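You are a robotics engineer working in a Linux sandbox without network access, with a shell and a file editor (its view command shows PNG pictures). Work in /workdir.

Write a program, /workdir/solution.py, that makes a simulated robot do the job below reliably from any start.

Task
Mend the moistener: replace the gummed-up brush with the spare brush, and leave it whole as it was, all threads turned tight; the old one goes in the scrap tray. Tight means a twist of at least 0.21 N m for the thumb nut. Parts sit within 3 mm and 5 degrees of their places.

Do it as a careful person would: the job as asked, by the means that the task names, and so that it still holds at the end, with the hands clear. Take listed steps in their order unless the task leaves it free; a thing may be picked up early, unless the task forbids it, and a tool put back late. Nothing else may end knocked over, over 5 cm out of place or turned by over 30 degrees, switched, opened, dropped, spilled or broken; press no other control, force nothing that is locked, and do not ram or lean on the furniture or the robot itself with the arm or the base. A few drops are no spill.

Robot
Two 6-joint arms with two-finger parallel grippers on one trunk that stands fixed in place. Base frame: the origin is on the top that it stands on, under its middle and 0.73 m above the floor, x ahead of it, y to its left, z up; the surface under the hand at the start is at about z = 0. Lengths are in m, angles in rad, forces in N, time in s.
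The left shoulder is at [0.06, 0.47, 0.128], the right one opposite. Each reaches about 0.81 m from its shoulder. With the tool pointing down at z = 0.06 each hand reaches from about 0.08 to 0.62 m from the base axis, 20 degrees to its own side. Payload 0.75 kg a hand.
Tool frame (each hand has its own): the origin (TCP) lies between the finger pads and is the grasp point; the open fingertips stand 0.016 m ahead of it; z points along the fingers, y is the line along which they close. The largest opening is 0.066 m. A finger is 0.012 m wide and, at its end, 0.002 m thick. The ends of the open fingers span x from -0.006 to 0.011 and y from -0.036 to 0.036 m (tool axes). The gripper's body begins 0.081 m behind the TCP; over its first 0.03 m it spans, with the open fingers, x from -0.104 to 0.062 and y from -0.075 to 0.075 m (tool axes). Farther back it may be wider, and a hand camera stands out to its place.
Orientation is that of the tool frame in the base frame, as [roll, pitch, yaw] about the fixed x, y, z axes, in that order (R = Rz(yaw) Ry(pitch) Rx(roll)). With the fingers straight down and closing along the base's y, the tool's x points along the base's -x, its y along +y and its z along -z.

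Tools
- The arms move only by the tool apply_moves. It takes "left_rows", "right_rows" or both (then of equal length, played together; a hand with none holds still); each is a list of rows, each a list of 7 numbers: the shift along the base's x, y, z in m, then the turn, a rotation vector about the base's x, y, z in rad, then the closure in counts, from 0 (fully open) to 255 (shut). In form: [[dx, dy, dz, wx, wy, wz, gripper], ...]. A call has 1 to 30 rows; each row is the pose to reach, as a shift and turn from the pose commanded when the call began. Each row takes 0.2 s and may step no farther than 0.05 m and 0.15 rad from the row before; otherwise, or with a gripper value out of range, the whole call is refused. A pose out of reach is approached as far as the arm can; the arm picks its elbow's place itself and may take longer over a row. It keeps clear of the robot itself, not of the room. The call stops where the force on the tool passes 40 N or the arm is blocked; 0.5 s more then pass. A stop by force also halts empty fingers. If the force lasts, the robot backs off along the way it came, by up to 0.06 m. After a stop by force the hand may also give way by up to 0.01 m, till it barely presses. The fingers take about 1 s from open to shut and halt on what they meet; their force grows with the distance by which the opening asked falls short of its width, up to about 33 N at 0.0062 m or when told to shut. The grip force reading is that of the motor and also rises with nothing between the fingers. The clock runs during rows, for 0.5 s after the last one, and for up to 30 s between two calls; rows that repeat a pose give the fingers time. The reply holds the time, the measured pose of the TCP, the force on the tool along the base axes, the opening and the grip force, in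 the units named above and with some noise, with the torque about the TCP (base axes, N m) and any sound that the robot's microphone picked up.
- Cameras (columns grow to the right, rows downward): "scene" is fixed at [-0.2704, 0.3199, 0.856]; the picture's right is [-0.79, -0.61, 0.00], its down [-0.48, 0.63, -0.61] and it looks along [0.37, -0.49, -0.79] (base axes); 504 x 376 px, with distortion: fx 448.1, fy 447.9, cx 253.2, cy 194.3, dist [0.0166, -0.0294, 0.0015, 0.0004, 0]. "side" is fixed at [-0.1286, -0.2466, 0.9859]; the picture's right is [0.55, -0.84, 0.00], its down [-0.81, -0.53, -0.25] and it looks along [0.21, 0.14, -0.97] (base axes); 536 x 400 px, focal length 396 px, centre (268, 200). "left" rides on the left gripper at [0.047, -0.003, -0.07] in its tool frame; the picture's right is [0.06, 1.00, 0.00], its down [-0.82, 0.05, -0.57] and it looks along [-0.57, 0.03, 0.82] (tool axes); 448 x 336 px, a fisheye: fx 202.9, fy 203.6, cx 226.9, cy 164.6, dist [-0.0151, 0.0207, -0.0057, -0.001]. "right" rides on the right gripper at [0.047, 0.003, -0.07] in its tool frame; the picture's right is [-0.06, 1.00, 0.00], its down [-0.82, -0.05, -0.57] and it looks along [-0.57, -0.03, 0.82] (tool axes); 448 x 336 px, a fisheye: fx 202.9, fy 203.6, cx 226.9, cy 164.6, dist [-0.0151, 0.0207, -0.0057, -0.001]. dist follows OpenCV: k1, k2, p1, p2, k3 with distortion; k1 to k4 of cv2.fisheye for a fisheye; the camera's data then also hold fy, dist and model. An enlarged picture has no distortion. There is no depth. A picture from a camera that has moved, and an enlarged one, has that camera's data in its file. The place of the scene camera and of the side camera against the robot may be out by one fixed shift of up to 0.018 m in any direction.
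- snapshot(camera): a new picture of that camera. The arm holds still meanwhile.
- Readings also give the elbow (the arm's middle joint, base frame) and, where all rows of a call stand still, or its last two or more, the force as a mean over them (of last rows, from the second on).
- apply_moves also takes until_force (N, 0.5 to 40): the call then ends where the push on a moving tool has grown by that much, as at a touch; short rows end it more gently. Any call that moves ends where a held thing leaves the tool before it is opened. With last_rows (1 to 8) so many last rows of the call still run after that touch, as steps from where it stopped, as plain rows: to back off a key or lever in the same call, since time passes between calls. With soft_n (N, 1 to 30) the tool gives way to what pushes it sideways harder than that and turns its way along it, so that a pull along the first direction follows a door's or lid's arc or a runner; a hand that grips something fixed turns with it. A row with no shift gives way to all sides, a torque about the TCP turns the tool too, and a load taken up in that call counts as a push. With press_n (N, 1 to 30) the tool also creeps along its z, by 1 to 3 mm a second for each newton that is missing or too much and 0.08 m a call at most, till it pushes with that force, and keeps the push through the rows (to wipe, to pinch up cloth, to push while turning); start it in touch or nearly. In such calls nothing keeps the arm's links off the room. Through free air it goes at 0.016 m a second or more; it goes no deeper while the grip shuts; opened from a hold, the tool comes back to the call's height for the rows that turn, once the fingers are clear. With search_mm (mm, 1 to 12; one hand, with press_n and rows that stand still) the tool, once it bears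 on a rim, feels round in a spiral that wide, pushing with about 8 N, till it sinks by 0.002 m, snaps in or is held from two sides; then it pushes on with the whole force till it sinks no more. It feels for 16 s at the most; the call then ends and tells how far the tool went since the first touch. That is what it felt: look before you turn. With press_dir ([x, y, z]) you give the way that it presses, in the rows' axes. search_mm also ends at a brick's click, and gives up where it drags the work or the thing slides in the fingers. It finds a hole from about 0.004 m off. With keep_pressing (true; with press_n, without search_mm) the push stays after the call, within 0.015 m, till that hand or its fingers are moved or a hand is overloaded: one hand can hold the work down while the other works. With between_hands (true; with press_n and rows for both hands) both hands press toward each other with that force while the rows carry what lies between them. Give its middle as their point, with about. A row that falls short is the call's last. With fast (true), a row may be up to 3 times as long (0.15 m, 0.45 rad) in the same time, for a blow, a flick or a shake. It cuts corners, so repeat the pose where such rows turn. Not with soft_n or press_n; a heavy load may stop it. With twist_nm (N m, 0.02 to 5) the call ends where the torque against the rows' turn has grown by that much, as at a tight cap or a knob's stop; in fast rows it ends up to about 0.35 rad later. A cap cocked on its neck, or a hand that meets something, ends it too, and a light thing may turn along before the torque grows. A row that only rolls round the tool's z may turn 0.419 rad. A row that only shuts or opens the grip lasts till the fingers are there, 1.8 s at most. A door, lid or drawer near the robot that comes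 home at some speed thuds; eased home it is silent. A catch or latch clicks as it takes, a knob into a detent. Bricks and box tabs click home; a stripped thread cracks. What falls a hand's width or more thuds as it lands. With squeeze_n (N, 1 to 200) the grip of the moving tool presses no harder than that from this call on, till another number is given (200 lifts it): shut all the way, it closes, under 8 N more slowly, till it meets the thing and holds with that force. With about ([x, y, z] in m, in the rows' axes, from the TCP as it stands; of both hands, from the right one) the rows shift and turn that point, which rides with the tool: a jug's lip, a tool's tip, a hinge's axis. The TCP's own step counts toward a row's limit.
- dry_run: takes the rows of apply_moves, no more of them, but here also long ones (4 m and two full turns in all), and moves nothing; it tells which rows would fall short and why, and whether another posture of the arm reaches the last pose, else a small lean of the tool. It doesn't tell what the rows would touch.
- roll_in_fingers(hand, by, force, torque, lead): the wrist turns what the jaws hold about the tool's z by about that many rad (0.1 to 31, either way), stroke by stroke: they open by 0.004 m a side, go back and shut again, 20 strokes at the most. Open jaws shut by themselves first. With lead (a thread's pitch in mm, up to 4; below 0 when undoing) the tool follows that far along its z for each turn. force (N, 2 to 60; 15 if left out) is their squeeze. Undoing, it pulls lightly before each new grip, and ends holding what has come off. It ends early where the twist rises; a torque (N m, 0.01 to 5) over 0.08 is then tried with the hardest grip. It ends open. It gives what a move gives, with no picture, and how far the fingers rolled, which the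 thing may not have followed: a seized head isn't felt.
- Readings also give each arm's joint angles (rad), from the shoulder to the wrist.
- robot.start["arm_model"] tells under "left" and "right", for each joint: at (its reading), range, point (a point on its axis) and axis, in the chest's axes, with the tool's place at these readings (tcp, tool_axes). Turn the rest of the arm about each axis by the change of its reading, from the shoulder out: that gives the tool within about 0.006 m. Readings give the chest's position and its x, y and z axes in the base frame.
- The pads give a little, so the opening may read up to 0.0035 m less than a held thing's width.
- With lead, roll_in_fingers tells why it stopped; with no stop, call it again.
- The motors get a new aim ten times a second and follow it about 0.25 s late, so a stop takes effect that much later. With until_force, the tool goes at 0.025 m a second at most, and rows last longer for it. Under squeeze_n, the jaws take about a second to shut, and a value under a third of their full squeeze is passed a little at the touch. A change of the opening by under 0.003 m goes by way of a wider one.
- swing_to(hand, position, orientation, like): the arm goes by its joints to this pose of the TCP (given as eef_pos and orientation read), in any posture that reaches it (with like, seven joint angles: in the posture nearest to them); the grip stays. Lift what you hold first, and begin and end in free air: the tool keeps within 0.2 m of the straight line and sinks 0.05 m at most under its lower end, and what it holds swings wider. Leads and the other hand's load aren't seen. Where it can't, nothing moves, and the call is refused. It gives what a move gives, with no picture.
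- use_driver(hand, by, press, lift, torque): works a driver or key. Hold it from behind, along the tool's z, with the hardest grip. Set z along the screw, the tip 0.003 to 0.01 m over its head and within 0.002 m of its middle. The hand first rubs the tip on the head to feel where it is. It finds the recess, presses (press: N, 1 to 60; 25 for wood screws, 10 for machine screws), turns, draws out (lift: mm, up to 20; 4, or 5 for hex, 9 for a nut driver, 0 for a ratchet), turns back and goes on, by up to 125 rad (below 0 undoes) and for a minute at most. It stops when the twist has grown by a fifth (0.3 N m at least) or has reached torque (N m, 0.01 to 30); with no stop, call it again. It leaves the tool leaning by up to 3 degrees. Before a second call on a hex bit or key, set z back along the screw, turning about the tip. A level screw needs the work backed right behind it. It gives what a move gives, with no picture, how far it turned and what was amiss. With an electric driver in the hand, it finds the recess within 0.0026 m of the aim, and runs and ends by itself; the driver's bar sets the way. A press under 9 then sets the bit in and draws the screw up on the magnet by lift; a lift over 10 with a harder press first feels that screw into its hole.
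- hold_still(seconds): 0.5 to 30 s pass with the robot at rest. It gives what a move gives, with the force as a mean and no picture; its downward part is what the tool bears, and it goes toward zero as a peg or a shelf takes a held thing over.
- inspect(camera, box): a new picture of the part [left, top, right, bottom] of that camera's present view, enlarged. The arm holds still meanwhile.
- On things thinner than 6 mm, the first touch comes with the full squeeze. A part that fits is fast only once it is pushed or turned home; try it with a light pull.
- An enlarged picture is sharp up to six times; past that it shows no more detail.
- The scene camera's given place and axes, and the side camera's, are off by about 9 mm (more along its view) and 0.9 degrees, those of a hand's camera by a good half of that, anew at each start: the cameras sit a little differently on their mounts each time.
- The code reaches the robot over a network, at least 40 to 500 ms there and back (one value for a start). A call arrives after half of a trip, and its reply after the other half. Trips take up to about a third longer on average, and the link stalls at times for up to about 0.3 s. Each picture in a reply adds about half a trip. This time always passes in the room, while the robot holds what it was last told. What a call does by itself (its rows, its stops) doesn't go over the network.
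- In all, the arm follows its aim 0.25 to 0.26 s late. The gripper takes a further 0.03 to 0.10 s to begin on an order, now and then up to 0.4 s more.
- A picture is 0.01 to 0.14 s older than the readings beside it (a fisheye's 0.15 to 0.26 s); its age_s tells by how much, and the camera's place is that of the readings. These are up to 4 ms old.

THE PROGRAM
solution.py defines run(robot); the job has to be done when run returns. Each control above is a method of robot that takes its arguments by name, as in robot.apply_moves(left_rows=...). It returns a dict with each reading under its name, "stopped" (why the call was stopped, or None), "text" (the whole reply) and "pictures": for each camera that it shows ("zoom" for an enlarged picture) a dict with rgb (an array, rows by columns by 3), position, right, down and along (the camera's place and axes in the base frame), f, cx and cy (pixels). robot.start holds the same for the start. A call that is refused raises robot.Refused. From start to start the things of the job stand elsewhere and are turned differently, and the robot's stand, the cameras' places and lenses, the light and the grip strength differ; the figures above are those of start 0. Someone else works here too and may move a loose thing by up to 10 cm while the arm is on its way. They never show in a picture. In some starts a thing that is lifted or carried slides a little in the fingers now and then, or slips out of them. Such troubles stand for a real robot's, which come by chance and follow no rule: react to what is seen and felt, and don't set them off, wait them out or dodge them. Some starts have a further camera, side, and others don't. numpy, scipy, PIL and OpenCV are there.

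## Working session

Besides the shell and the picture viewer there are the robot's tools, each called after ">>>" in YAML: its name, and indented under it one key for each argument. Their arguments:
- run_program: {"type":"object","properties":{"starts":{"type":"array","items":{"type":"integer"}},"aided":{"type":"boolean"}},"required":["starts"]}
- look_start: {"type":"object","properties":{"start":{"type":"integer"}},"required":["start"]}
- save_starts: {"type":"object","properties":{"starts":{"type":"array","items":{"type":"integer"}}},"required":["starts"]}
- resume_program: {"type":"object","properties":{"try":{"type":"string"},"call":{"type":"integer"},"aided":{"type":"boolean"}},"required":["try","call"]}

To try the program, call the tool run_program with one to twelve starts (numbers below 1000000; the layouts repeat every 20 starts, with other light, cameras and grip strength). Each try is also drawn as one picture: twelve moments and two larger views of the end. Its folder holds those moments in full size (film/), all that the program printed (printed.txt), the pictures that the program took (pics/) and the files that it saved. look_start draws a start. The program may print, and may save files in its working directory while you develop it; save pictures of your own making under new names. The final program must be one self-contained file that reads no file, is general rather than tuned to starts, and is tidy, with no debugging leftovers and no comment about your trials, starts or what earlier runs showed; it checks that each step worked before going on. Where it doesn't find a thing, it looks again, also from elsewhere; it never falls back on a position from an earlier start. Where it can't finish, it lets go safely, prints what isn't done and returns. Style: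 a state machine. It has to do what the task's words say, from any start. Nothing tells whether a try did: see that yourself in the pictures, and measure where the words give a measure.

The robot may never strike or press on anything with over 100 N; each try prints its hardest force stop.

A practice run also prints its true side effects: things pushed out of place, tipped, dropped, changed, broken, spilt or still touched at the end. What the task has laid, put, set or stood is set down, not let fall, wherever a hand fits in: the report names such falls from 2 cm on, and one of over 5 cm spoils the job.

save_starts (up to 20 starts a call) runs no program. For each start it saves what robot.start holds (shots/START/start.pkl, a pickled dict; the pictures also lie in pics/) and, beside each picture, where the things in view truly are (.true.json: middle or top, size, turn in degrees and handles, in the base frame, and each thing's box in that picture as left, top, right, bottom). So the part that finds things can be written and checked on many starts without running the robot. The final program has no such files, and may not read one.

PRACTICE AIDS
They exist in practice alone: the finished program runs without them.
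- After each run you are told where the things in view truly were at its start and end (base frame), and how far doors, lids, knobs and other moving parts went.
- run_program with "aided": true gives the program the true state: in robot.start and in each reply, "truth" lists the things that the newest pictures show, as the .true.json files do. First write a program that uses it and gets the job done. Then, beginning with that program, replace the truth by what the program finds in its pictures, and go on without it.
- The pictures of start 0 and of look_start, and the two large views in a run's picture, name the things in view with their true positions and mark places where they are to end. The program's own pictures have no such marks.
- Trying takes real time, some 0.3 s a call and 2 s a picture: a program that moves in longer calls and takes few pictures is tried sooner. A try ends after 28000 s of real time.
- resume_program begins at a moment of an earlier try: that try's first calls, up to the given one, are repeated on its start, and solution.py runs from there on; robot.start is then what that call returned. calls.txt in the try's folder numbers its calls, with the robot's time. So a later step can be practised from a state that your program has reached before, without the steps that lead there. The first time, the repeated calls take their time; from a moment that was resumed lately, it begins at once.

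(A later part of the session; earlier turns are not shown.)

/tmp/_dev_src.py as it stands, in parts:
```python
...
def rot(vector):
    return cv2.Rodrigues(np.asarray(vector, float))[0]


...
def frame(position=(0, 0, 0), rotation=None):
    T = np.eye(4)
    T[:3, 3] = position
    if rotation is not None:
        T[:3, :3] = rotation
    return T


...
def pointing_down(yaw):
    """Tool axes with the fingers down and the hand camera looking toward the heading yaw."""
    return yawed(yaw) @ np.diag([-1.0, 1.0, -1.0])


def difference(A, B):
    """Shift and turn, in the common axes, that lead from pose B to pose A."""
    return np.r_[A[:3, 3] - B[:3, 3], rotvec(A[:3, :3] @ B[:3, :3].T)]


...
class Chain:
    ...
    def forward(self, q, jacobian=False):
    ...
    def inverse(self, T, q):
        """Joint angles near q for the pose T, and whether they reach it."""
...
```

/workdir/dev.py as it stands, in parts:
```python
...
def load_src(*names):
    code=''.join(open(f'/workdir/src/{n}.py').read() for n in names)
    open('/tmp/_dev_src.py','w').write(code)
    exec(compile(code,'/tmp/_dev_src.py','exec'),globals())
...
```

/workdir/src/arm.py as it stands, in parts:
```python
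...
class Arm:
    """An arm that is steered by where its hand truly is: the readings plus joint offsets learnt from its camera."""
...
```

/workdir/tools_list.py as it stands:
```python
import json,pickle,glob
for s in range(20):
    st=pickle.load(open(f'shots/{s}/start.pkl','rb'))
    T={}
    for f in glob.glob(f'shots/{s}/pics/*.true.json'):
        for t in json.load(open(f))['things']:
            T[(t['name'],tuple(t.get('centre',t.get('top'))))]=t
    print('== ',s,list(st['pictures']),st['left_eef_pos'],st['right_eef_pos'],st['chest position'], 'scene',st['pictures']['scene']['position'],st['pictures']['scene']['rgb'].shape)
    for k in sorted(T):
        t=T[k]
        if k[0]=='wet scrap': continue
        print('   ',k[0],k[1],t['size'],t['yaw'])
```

View /workdir/pics/m.png

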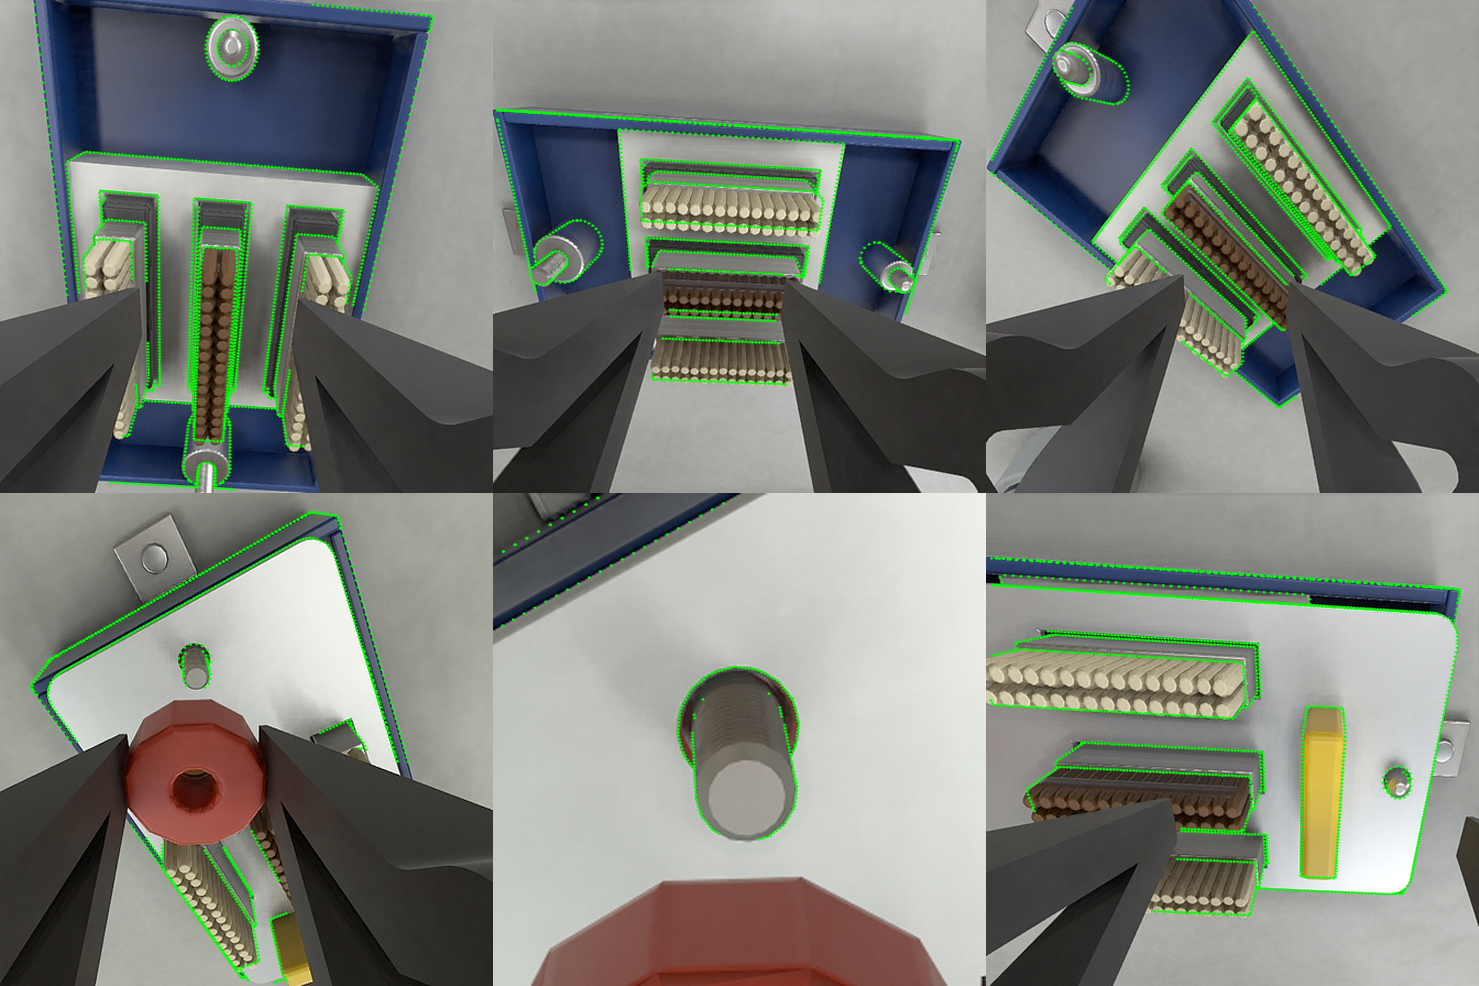

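```bash
cd /workdir && cat > reach.py <<'E'
from dev import *
load_src('geom','vision','fit','models','arm')
from dev import *
class R: pass
r=R(); r.start=pickle.load(open('shots/2/start.pkl','rb'))
L,Rt=Arm(r,'left'),Arm(r,'right')
def q(A,p,h,lean=0):
    T=frame(p,pointing_down(h)@rot([0,-lean,0]))
    sh=A.chain.points[0]; a=np.arctan2(p[1]-sh[1],p[0]-sh[0])
    j,ok=A.chain.inverse(T,np.array([a,0.3,1.2,0,1.6,np.angle(np.exp(1j*(a-h)))])); return j,ok
print(frame([0,0,0],pointing_down(np.pi/2)@rot([0,-.3,0]))[:3,2])
for x,y in [(.29,-.1),(.24,-.1),(.19,-.1),(.29,-.05),(.19,-.05),(.29,0),(.29,.05),(.19,.05)]:
    s='%.2f %.2f'%(x,y)
    for A,h,dy in((L,-np.pi/2,.008),(Rt,np.pi/2,-.008)):
        s+='  | '+A.name+' brush'
        for lean in (0,.15,.3,.45):
            j,ok=q(A,[x,y+dy,.15],h,lean); s+=' %.2f'%j[2] if ok else ' ----'
        j,ok=q(A,[x,y+.053,.13],0); s+=' tab '+('%.2f'%j[2] if ok else '----')
    print(s)
for p in [(.062,-.277),(.186,-.348),(.057,-.248),(.414,-.087)]:
    for z in(.06,.15): print(p,z,q(Rt,[*p,z],np.pi/2),q(Rt,[*p,z],np.pi/2,.3))
E
python3 reach.py; python3 tools_list.py
```

```text
[ 0.      0.2955 -0.9553]
0.29 -0.10  | left brush ---- ---- 0.61 0.93 tab 0.45  | right brush 1.49 1.61 1.73 1.84 tab 1.26
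0.24 -0.10  | left brush ---- 0.38 0.83 1.09 tab 0.74  | right brush 1.61 1.73 1.84 1.96 tab 1.38
0.19 -0.10  | left brush ---- 0.65 0.97 1.19 tab 0.89  | right brush 1.69 1.81 1.93 2.04 tab 1.47
0.29 -0.05  | left brush ---- 0.81 1.05 1.25 tab 0.99  | right brush 1.26 1.41 1.55 1.68 tab 0.95
0.19 -0.05  | left brush ---- 1.09 1.29 1.46 tab 1.24  | right brush 1.48 1.62 1.75 1.88 tab 1.20
0.29 0.00  | left brush ---- 1.16 1.33 1.49 tab 1.29  | right brush 0.96 1.16 1.33 1.49 tab ----
0.29 0.05  | left brush ---- 1.41 1.55 1.68 tab 1.52  | right brush 0.37 0.81 1.05 1.25 tab ----
0.19 0.05  | left brush ---- 1.61 1.75 1.88 tab 1.72  | right brush 0.86 1.10 1.29 1.46 tab ----
(0.062, -0.277) 0.06 (array([ 1.5595, -0.3761,  2.5451, -0.    ,  0.9734, -0.0124]), True) (array([ 1.5543, -0.6029,  2.7276,  0.0075,  0.7178, -0.0224]), True)
(0.062, -0.277) 0.15 (array([ 1.5595, -0.5265,  2.3236, -0.    ,  1.3452, -0.0124]), True) (array([ 1.5543, -0.7556,  2.4807,  0.0054,  1.1174, -0.0191]), True)
(0.186, -0.348) 0.06 (array([ 0.7682, -0.4446,  2.5957, -0.0007,  0.991 , -0.8033]), True) (array([ 0.4622, -0.5692,  2.7093,  0.3451,  0.8946, -1.3126]), True)
(0.186, -0.348) 0.15 (array([ 0.7682, -0.5932,  2.3655, -0.0006,  1.3697, -0.8035]), True) (array([ 0.4622, -0.7256,  2.4668,  0.2794,  1.2749, -1.1747]), True)
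(0.057, -0.248) 0.06 (array([ 1.5835, -0.2711,  2.4567, -0.    ,  0.9567,  0.0117]), True) (array([ 1.588 , -0.4716,  2.6498, -0.0081,  0.6641,  0.0218]), True)
(0.057, -0.248) 0.15 (array([ 1.5835, -0.4204,  2.2481, -0.    ,  1.3147,  0.0117]), True) (array([ 1.588 , -0.6353,  2.4201, -0.0058,  1.0576,  0.0182]), True)
(0.414, -0.087) 0.06 (array([ 0.8245,  0.6547,  1.151 , -0.0006,  1.3364, -0.7472]), True) (array([ 0.7409,  0.5178,  1.422 ,  0.2595,  1.0119, -0.9481]), True)
(0.414, -0.087) 0.15 (array([ 0.8245,  0.6157,  0.9172, -0.0006,  1.6092, -0.7473]), True) (array([ 0.7409,  0.4408,  1.2401,  0.2302,  1.2633, -0.8791]), True)
==  0 ['scene', 'right', 'left', 'side'] [0.3495, 0.0602, 0.2335] [0.3521, -0.3244, 0.2667] [-0.0, -0.0001, 0.128] scene [-0.2704  0.3199  0.856 ] (376, 504, 3)
    brush stand (0.062, -0.277, 0.01) [0.1, 0.052, 0.02] -77.0
    clean brush (0.158, -0.05, 0.044) [0.072, 0.016, 0.072] -90.0
    clean brush (0.222, -0.05, 0.044) [0.072, 0.016, 0.072] -90.0
    gummed-up brush (0.19, -0.05, 0.044) [0.072, 0.016, 0.072] -90.0
    keeper plate (0.19, -0.05, 0.056) [0.184, 0.1, 0.036] -90.0
    leaflet (0.461, -0.028, 0.133) [0.42, 0.193, 0.265] -70.0
    scrap tray (0.18, 0.19, 0.02) [0.15, 0.12, 0.04] -90.0
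    spare brush (0.062, -0.277, 0.042) [0.072, 0.016, 0.072] -77.0
    thumb nut (0.19, -0.126, 0.055) [0.028, 0.028, 0.025] -90.0
    torch (0.55, -0.6, 0.022) [0.167, 0.044, 0.044] -78.0
==  1 ['scene', 'right', 'left', 'side'] [0.3373, 0.1093, 0.2346] [0.2896, -0.2044, 0.3069] [-0.0002, 0.0, 0.1281] scene [-0.2214  0.4644  0.641 ] (376, 504, 3)
    brush stand (0.299, -0.267, 0.01) [0.1, 0.052, 0.02] -61.0
    clean brush (0.258, -0.05, 0.044) [0.072, 0.016, 0.072] -90.0
    clean brush (0.322, -0.05, 0.044) [0.072, 0.016, 0.072] -90.0
    gummed-up brush (0.29, -0.05, 0.044) [0.072, 0.016, 0.072] -90.0
    keeper plate (0.29, -0.05, 0.056) [0.184, 0.1, 0.036] -90.0
    leaflet (0.619, -0.145, 0.133) [0.42, 0.193, 0.265] -77.0
    scrap tray (0.28, 0.19, 0.02) [0.15, 0.12, 0.04] -90.0
    spare brush (0.299, -0.267, 0.042) [0.072, 0.016, 0.072] -61.0
    thumb nut (0.29, -0.126, 0.055) [0.028, 0.028, 0.025] -90.0
==  2 ['scene', 'right', 'left', 'side'] [0.2931, 0.1997, 0.2709] [0.3406, -0.0951, 0.2343] [-0.0001, 0.0001, 0.1278] scene [-0.2448  0.5731  0.6531] (376, 504, 3)
    brush stand (0.358, -0.159, 0.01) [0.1, 0.052, 0.02] -76.0
    clean brush (0.208, 0.05, 0.044) [0.072, 0.016, 0.072] -90.0
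    clean brush (0.272, 0.05, 0.044) [0.072, 0.016, 0.072] -90.0
    gummed-up brush (0.24, 0.05, 0.044) [0.072, 0.016, 0.072] -90.0
    keeper plate (0.24, 0.05, 0.056) [0.184, 0.1, 0.036] -90.0
    leaflet (0.589, -0.022, 0.133) [0.42, 0.193, 0.265] -80.0
    scrap tray (0.23, 0.29, 0.02) [0.15, 0.12, 0.04] -90.0
    spare brush (0.358, -0.159, 0.042) [0.072, 0.016, 0.072] -76.0
    thumb nut (0.24, -0.026, 0.055) [0.028, 0.028, 0.025] -90.0
==  3 ['scene', 'right', 'left', 'side'] [0.338, 0.1082, 0.2348] [0.3162, -0.1602, 0.2663] [0.0001, 0.0, 0.1281] scene [-0.1785  0.4386  0.7831] (376, 504, 3)
    brush stand (0.296, -0.219, 0.01) [0.1, 0.052, 0.02] -89.0
    clean brush (0.208, 0.0, 0.044) [0.072, 0.016, 0.072] -90.0
    clean brush (0.272, 0.0, 0.044) [0.072, 0.016, 0.072] -90.0
    gummed-up brush (0.24, 0.0, 0.044) [0.072, 0.016, 0.072] -90.0
    keeper plate (0.24, 0.0, 0.056) [0.184, 0.1, 0.036] -90.0
    leaflet (0.485, -0.096, 0.133) [0.42, 0.193, 0.265] -79.0
    scrap tray (0.23, 0.24, 0.02) [0.15, 0.12, 0.04] -90.0
    spare brush (0.296, -0.219, 0.042) [0.072, 0.016, 0.072] -89.0
    thumb nut (0.24, -0.076, 0.055) [0.028, 0.028, 0.025] -90.0
==  4 ['scene', 'right', 'left', 'side'] [0.2896, 0.0204, 0.2334] [0.3701, -0.2838, 0.2363] [-0.0, -0.0, 0.128] scene [-0.0946  0.3007  0.8538] (376, 504, 3)
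    brush stand (0.192, -0.26, 0.01) [0.1, 0.052, 0.02] -59.0
    clean brush (0.258, -0.1, 0.044) [0.072, 0.016, 0.072] -90.0
    clean brush (0.322, -0.1, 0.044) [0.072, 0.016, 0.072] -90.0
    gummed-up brush (0.29, -0.1, 0.044) [0.072, 0.016, 0.072] -90.0
    keeper plate (0.29, -0.1, 0.056) [0.184, 0.1, 0.036] -90.0
    leaflet (0.615, 0.005, 0.133) [0.42, 0.193, 0.265] -81.0
    scrap tray (0.28, 0.14, 0.02) [0.15, 0.12, 0.04] -90.0
    spare brush (0.192, -0.26, 0.042) [0.072, 0.016, 0.072] -59.0
    thumb nut (0.29, -0.176, 0.055) [0.028, 0.028, 0.025] -90.0
==  5 ['scene', 'right', 'left', 'side'] [0.3111, 0.1691, 0.2353] [0.3428, -0.0905, 0.2341] [0.0001, 0.0001, 0.1279] scene [-0.2866 -0.4659  1.028 ] (376, 504, 3)
    brush stand (0.203, -0.16, 0.01) [0.1, 0.052, 0.02] -51.0
    clean brush (0.208, 0.05, 0.044) [0.072, 0.016, 0.072] -90.0
    clean brush (0.272, 0.05, 0.044) [0.072, 0.016, 0.072] -90.0
    gummed-up brush (0.24, 0.05, 0.044) [0.072, 0.016, 0.072] -90.0
    keeper plate (0.24, 0.05, 0.056) [0.184, 0.1, 0.036] -90.0
    leaflet (0.534, 0.045, 0.133) [0.42, 0.193, 0.265] -94.0
    scrap tray (0.23, 0.29, 0.02) [0.15, 0.12, 0.04] -90.0
    spare brush (0.203, -0.16, 0.042) [0.072, 0.016, 0.072] -51.0
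    thumb nut (0.24, -0.026, 0.055) [0.028, 0.028, 0.025] -90.0
==  6 ['scene', 'right', 'left', 'side'] [0.3238, 0.144, 0.2354] [0.3315, -0.1239, 0.2342] [-0.0001, 0.0, 0.1281] scene [-0.1215 -0.4515  0.7042] (376, 504, 3)
    brush stand (0.192, -0.208, 0.01) [0.1, 0.052, 0.02] -106.0
    clean brush (0.208, 0.0, 0.044) [0.072, 0.016, 0.072] -90.0
    clean brush (0.272, 0.0, 0.044) [0.072, 0.016, 0.072] -90.0
    gummed-up brush (0.24, 0.0, 0.044) [0.072, 0.016, 0.072] -90.0
    keeper plate (0.24, 0.0, 0.056) [0.184, 0.1, 0.036] -90.0
    leaflet (0.435, -0.001, 0.133) [0.42, 0.193, 0.265] -98.0
    scrap tray (0.23, 0.24, 0.02) [0.15, 0.12, 0.04] -90.0
    spare brush (0.192, -0.208, 0.042) [0.072, 0.016, 0.072] -106.0
    thumb nut (0.24, -0.076, 0.055) [0.028, 0.028, 0.025] -90.0
==  7 ['scene', 'right', 'left', 'side'] [0.3245, 0.1428, 0.2355] [0.3278, -0.1349, 0.2777] [-0.0, 0.0001, 0.1279] scene [-0.1988  0.2838  0.863 ] (376, 504, 3)
    brush stand (0.17, -0.204, 0.01) [0.1, 0.052, 0.02] -73.0
    clean brush (0.258, 0.0, 0.044) [0.072, 0.016, 0.072] -90.0
    clean brush (0.322, 0.0, 0.044) [0.072, 0.016, 0.072] -90.0
    gummed-up brush (0.29, 0.0, 0.044) [0.072, 0.016, 0.072] -90.0
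    keeper plate (0.29, 0.0, 0.056) [0.184, 0.1, 0.036] -90.0
    leaflet (0.529, 0.041, 0.133) [0.42, 0.193, 0.265] -76.0
    scrap tray (0.28, 0.24, 0.02) [0.15, 0.12, 0.04] -90.0
    spare brush (0.17, -0.204, 0.042) [0.072, 0.016, 0.072] -73.0
    thumb nut (0.29, -0.076, 0.055) [0.028, 0.028, 0.025] -90.0
==  8 ['scene', 'right', 'left', 'side'] [0.335, 0.1167, 0.2583] [0.3458, -0.2361, 0.2359] [0.0001, -0.0, 0.128] scene [-0.2488 -0.4995  1.0955] (376, 504, 3)
    brush stand (0.143, -0.182, 0.01) [0.1, 0.052, 0.02] -88.0
    clean brush (0.258, -0.05, 0.044) [0.072, 0.016, 0.072] -90.0
    clean brush (0.322, -0.05, 0.044) [0.072, 0.016, 0.072] -90.0
    gummed-up brush (0.29, -0.05, 0.044) [0.072, 0.016, 0.072] -90.0
    keeper plate (0.29, -0.05, 0.056) [0.184, 0.1, 0.036] -90.0
    leaflet (0.496, 0.064, 0.133) [0.42, 0.193, 0.265] -85.0
    scrap tray (0.28, 0.19, 0.02) [0.15, 0.12, 0.04] -90.0
    spare brush (0.143, -0.182, 0.042) [0.072, 0.016, 0.072] -88.0
    thumb nut (0.29, -0.126, 0.055) [0.028, 0.028, 0.025] -90.0
==  9 ['scene', 'right', 'left', 'side'] [0.3959, 0.4697, 0.2041] [0.322, -0.4821, 0.3261] [0.0001, 0.0, 0.1282] scene [-0.1155 -0.5655  0.9576] (376, 504, 3)
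    clean brush (0.158, -0.1, 0.044) [0.072, 0.016, 0.072] -90.0
    clean brush (0.222, -0.1, 0.044) [0.072, 0.016, 0.072] -90.0
    gummed-up brush (0.19, -0.1, 0.044) [0.072, 0.016, 0.072] -90.0
    keeper plate (0.19, -0.1, 0.056) [0.184, 0.1, 0.036] -90.0
    scrap tray (0.18, 0.14, 0.02) [0.15, 0.12, 0.04] -90.0
    spare brush (0.057, -0.248, 0.042) [0.072, 0.016, 0.072] -121.0
    thumb nut (0.19, -0.176, 0.055) [0.028, 0.028, 0.025] -90.0
    torch (0.55, -0.65, 0.022) [0.167, 0.044, 0.044] -78.0
==  10 ['scene', 'right', 'left', 'side'] [0.3966, 0.4703, 0.259] [0.3698, -0.4567, 0.2641] [0.0001, 0.0, 0.1281] scene [-0.4501 -0.4384  1.247 ] (376, 504, 3)
    brush stand (0.186, -0.348, 0.01) [0.1, 0.052, 0.02] -93.0
    clean brush (0.158, -0.1, 0.044) [0.072, 0.016, 0.072] -90.0
    clean brush (0.222, -0.1, 0.044) [0.072, 0.016, 0.072] -90.0
    gummed-up brush (0.19, -0.1, 0.044) [0.072, 0.016, 0.072] -90.0
    keeper plate (0.19, -0.1, 0.056) [0.184, 0.1, 0.036] -90.0
    leaflet (0.415, -0.13, 0.133) [0.42, 0.193, 0.265] -102.0
    spare brush (0.186, -0.348, 0.042) [0.072, 0.016, 0.072] -93.0
    thumb nut (0.19, -0.176, 0.055) [0.028, 0.028, 0.025] -90.0
    torch (0.55, -0.65, 0.022) [0.167, 0.044, 0.044] -78.0
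==  11 ['scene', 'right', 'left', 'side'] [0.2999, 0.1892, 0.2934] [0.3377, -0.1075, 0.2341] [-0.0001, -0.0, 0.1281] scene [-0.0986 -0.2264  0.7552] (376, 504, 3)
    brush stand (0.414, -0.087, 0.01) [0.1, 0.052, 0.02] -104.0
    clean brush (0.258, 0.05, 0.044) [0.072, 0.016, 0.072] -90.0
    clean brush (0.322, 0.05, 0.044) [0.072, 0.016, 0.072] -90.0
    gummed-up brush (0.29, 0.05, 0.044) [0.072, 0.016, 0.072] -90.0
    keeper plate (0.29, 0.05, 0.056) [0.184, 0.1, 0.036] -90.0
    leaflet (0.633, 0.087, 0.133) [0.42, 0.193, 0.265] -103.0
    scrap tray (0.28, 0.29, 0.02) [0.15, 0.12, 0.04] -90.0
    spare brush (0.414, -0.087, 0.042) [0.072, 0.016, 0.072] -104.0
    thumb nut (0.29, -0.026, 0.055) [0.028, 0.028, 0.025] -90.0
==  12 ['scene', 'right', 'left', 'side'] [0.3223, 0.2675, 0.2983] [0.3492, -0.0596, 0.2335] [0.0, -0.0001, 0.128] scene [-0.1553 -0.4578  0.7226] (376, 504, 3)
    brush stand (0.128, -0.17, 0.01) [0.1, 0.052, 0.02] -59.0
    clean brush (0.208, 0.05, 0.044) [0.072, 0.016, 0.072] -90.0
    clean brush (0.272, 0.05, 0.044) [0.072, 0.016, 0.072] -90.0
    gummed-up brush (0.24, 0.05, 0.044) [0.072, 0.016, 0.072] -90.0
    keeper plate (0.24, 0.05, 0.056) [0.184, 0.1, 0.036] -90.0
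    leaflet (0.525, -0.024, 0.133) [0.42, 0.193, 0.265] -91.0
    scrap tray (0.23, 0.29, 0.02) [0.15, 0.12, 0.04] -90.0
    spare brush (0.128, -0.17, 0.042) [0.072, 0.016, 0.072] -59.0
    thumb nut (0.24, -0.026, 0.055) [0.028, 0.028, 0.025] -90.0
==  13 ['scene', 'right', 'left', 'side'] [0.2873, 0.0453, 0.2751] [0.2938, -0.1987, 0.2876] [0.0001, -0.0001, 0.128] scene [ 0.7735 -0.0281  0.6801] (376, 504, 3)
    brush stand (0.328, -0.235, 0.01) [0.1, 0.052, 0.02] -122.0
    clean brush (0.208, -0.05, 0.044) [0.072, 0.016, 0.072] -90.0
    clean brush (0.272, -0.05, 0.044) [0.072, 0.016, 0.072] -90.0
    gummed-up brush (0.24, -0.05, 0.044) [0.072, 0.016, 0.072] -90.0
    keeper plate (0.24, -0.05, 0.056) [0.184, 0.1, 0.036] -90.0
    leaflet (0.509, 0.074, 0.133) [0.42, 0.193, 0.265] -88.0
    scrap tray (0.23, 0.19, 0.02) [0.15, 0.12, 0.04] -90.0
    spare brush (0.328, -0.235, 0.042) [0.072, 0.016, 0.072] -122.0
    thumb nut (0.24, -0.126, 0.055) [0.028, 0.028, 0.025] -90.0
==  14 ['scene', 'right', 'left', 'side'] [0.3127, 0.1676, 0.2352] [0.2765, -0.0871, 0.2827] [0.0001, -0.0001, 0.128] scene [-0.256   0.4202  0.7348] (376, 504, 3)
    brush stand (0.144, -0.13, 0.01) [0.1, 0.052, 0.02] -74.0
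    clean brush (0.258, 0.0, 0.044) [0.072, 0.016, 0.072] -90.0
    clean brush (0.322, 0.0, 0.044) [0.072, 0.016, 0.072] -90.0
    gummed-up brush (0.29, 0.0, 0.044) [0.072, 0.016, 0.072] -90.0
    keeper plate (0.29, 0.0, 0.056) [0.184, 0.1, 0.036] -90.0
    leaflet (0.47, 0.132, 0.133) [0.42, 0.193, 0.265] -86.0
    scrap tray (0.28, 0.24, 0.02) [0.15, 0.12, 0.04] -90.0
    spare brush (0.144, -0.13, 0.042) [0.072, 0.016, 0.072] -74.0
    thumb nut (0.29, -0.076, 0.055) [0.028, 0.028, 0.025] -90.0
==  15 ['scene', 'right', 'left', 'side'] [0.4091, 0.3625, 0.2356] [0.2893, -0.0224, 0.2339] [0.0001, 0.0002, 0.1281] scene [-0.3035 -0.4173  0.5727] (376, 504, 3)
    brush stand (0.105, -0.088, 0.01) [0.1, 0.052, 0.02] -111.0
    clean brush (0.208, 0.05, 0.044) [0.072, 0.016, 0.072] -90.0
    clean brush (0.272, 0.05, 0.044) [0.072, 0.016, 0.072] -90.0
    gummed-up brush (0.24, 0.05, 0.044) [0.072, 0.016, 0.072] -90.0
    keeper plate (0.24, 0.05, 0.056) [0.184, 0.1, 0.036] -90.0
    leaflet (0.421, 0.104, 0.133) [0.42, 0.193, 0.265] -86.0
    scrap tray (0.23, 0.29, 0.02) [0.15, 0.12, 0.04] -90.0
    spare brush (0.105, -0.088, 0.042) [0.072, 0.016, 0.072] -111.0
    thumb nut (0.24, -0.026, 0.055) [0.028, 0.028, 0.025] -90.0
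==  16 ['scene', 'right', 'left', 'side'] [0.3366, 0.1106, 0.2345] [0.3232, -0.1445, 0.2353] [0.0001, -0.0001, 0.1279] scene [0.7767 0.3033 0.6744] (376, 504, 3)
    brush stand (0.353, -0.229, 0.01) [0.1, 0.052, 0.02] -89.0
    clean brush (0.258, 0.0, 0.044) [0.072, 0.016, 0.072] -90.0
    clean brush (0.322, 0.0, 0.044) [0.072, 0.016, 0.072] -90.0
    gummed-up brush (0.29, 0.0, 0.044) [0.072, 0.016, 0.072] -90.0
    keeper plate (0.29, 0.0, 0.056) [0.184, 0.1, 0.036] -90.0
    leaflet (0.573, -0.017, 0.133) [0.42, 0.193, 0.265] -98.0
    scrap tray (0.28, 0.24, 0.02) [0.15, 0.12, 0.04] -90.0
    spare brush (0.353, -0.229, 0.042) [0.072, 0.016, 0.072] -89.0
    thumb nut (0.29, -0.076, 0.055) [0.028, 0.028, 0.025] -90.0
==  17 ['scene', 'right', 'left', 'side'] [0.3206, 0.1523, 0.2738] [0.3209, -0.15, 0.2745] [0.0001, -0.0001, 0.1279] scene [-0.2046 -0.4006  0.6441] (376, 504, 3)
    brush stand (0.308, -0.21, 0.01) [0.1, 0.052, 0.02] -66.0
    clean brush (0.258, 0.0, 0.044) [0.072, 0.016, 0.072] -90.0
    clean brush (0.322, 0.0, 0.044) [0.072, 0.016, 0.072] -90.0
    gummed-up brush (0.29, 0.0, 0.044) [0.072, 0.016, 0.072] -90.0
    keeper plate (0.29, 0.0, 0.056) [0.184, 0.1, 0.036] -90.0
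    leaflet (0.603, 0.013, 0.133) [0.42, 0.193, 0.265] -107.0
    scrap tray (0.28, 0.24, 0.02) [0.15, 0.12, 0.04] -90.0
    spare brush (0.308, -0.21, 0.042) [0.072, 0.016, 0.072] -66.0
    thumb nut (0.29, -0.076, 0.055) [0.028, 0.028, 0.025] -90.0
==  18 ['scene', 'right', 'left', 'side'] [0.3375, 0.2483, 0.2649] [0.3422, -0.0924, 0.2347] [0.0, -0.0001, 0.1281] scene [-0.3584 -0.7337  0.816 ] (376, 504, 3)
    brush stand (0.294, -0.211, 0.01) [0.1, 0.052, 0.02] -74.0
    clean brush (0.208, 0.05, 0.044) [0.072, 0.016, 0.072] -90.0
    clean brush (0.272, 0.05, 0.044) [0.072, 0.016, 0.072] -90.0
    gummed-up brush (0.24, 0.05, 0.044) [0.072, 0.016, 0.072] -90.0
    keeper plate (0.24, 0.05, 0.056) [0.184, 0.1, 0.036] -90.0
    leaflet (0.442, 0.114, 0.133) [0.42, 0.193, 0.265] -94.0
    scrap tray (0.23, 0.29, 0.02) [0.15, 0.12, 0.04] -90.0
    spare brush (0.294, -0.211, 0.042) [0.072, 0.016, 0.072] -74.0
    thumb nut (0.24, -0.026, 0.055) [0.028, 0.028, 0.025] -90.0
==  19 ['scene', 'right', 'left', 'side'] [0.3287, 0.1326, 0.2814] [0.3266, -0.1371, 0.235] [-0.0, -0.0, 0.1279] scene [-0.2486 -0.4549  0.5565] (376, 504, 3)
    brush stand (0.288, -0.233, 0.01) [0.1, 0.052, 0.02] -68.0
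    clean brush (0.258, 0.0, 0.044) [0.072, 0.016, 0.072] -90.0
    clean brush (0.322, 0.0, 0.044) [0.072, 0.016, 0.072] -90.0
    gummed-up brush (0.29, 0.0, 0.044) [0.072, 0.016, 0.072] -90.0
    keeper plate (0.29, 0.0, 0.056) [0.184, 0.1, 0.036] -90.0
    leaflet (0.521, -0.066, 0.133) [0.42, 0.193, 0.265] -99.0
    scrap tray (0.28, 0.24, 0.02) [0.15, 0.12, 0.04] -90.0
    spare brush (0.288, -0.233, 0.042) [0.072, 0.016, 0.072] -68.0
    thumb nut (0.29, -0.076, 0.055) [0.028, 0.028, 0.025] -90.0
```

```bash
cd /workdir && cat >> reach.py <<'E'
print('----')
j,ok=q(L,[.29,.058,.15],-np.pi/2,0); print(j,ok,difference(L.chain.forward(j),frame([.29,.058,.15],pointing_down(-np.pi/2))))
E
python3 reach.py | tail -2
```

```text
----
[1.0569 0.408  1.2624 0.008  1.4784 3.0543] False [-0.0001  0.0013  0.     -0.0136  0.0075 -2.7137]
```

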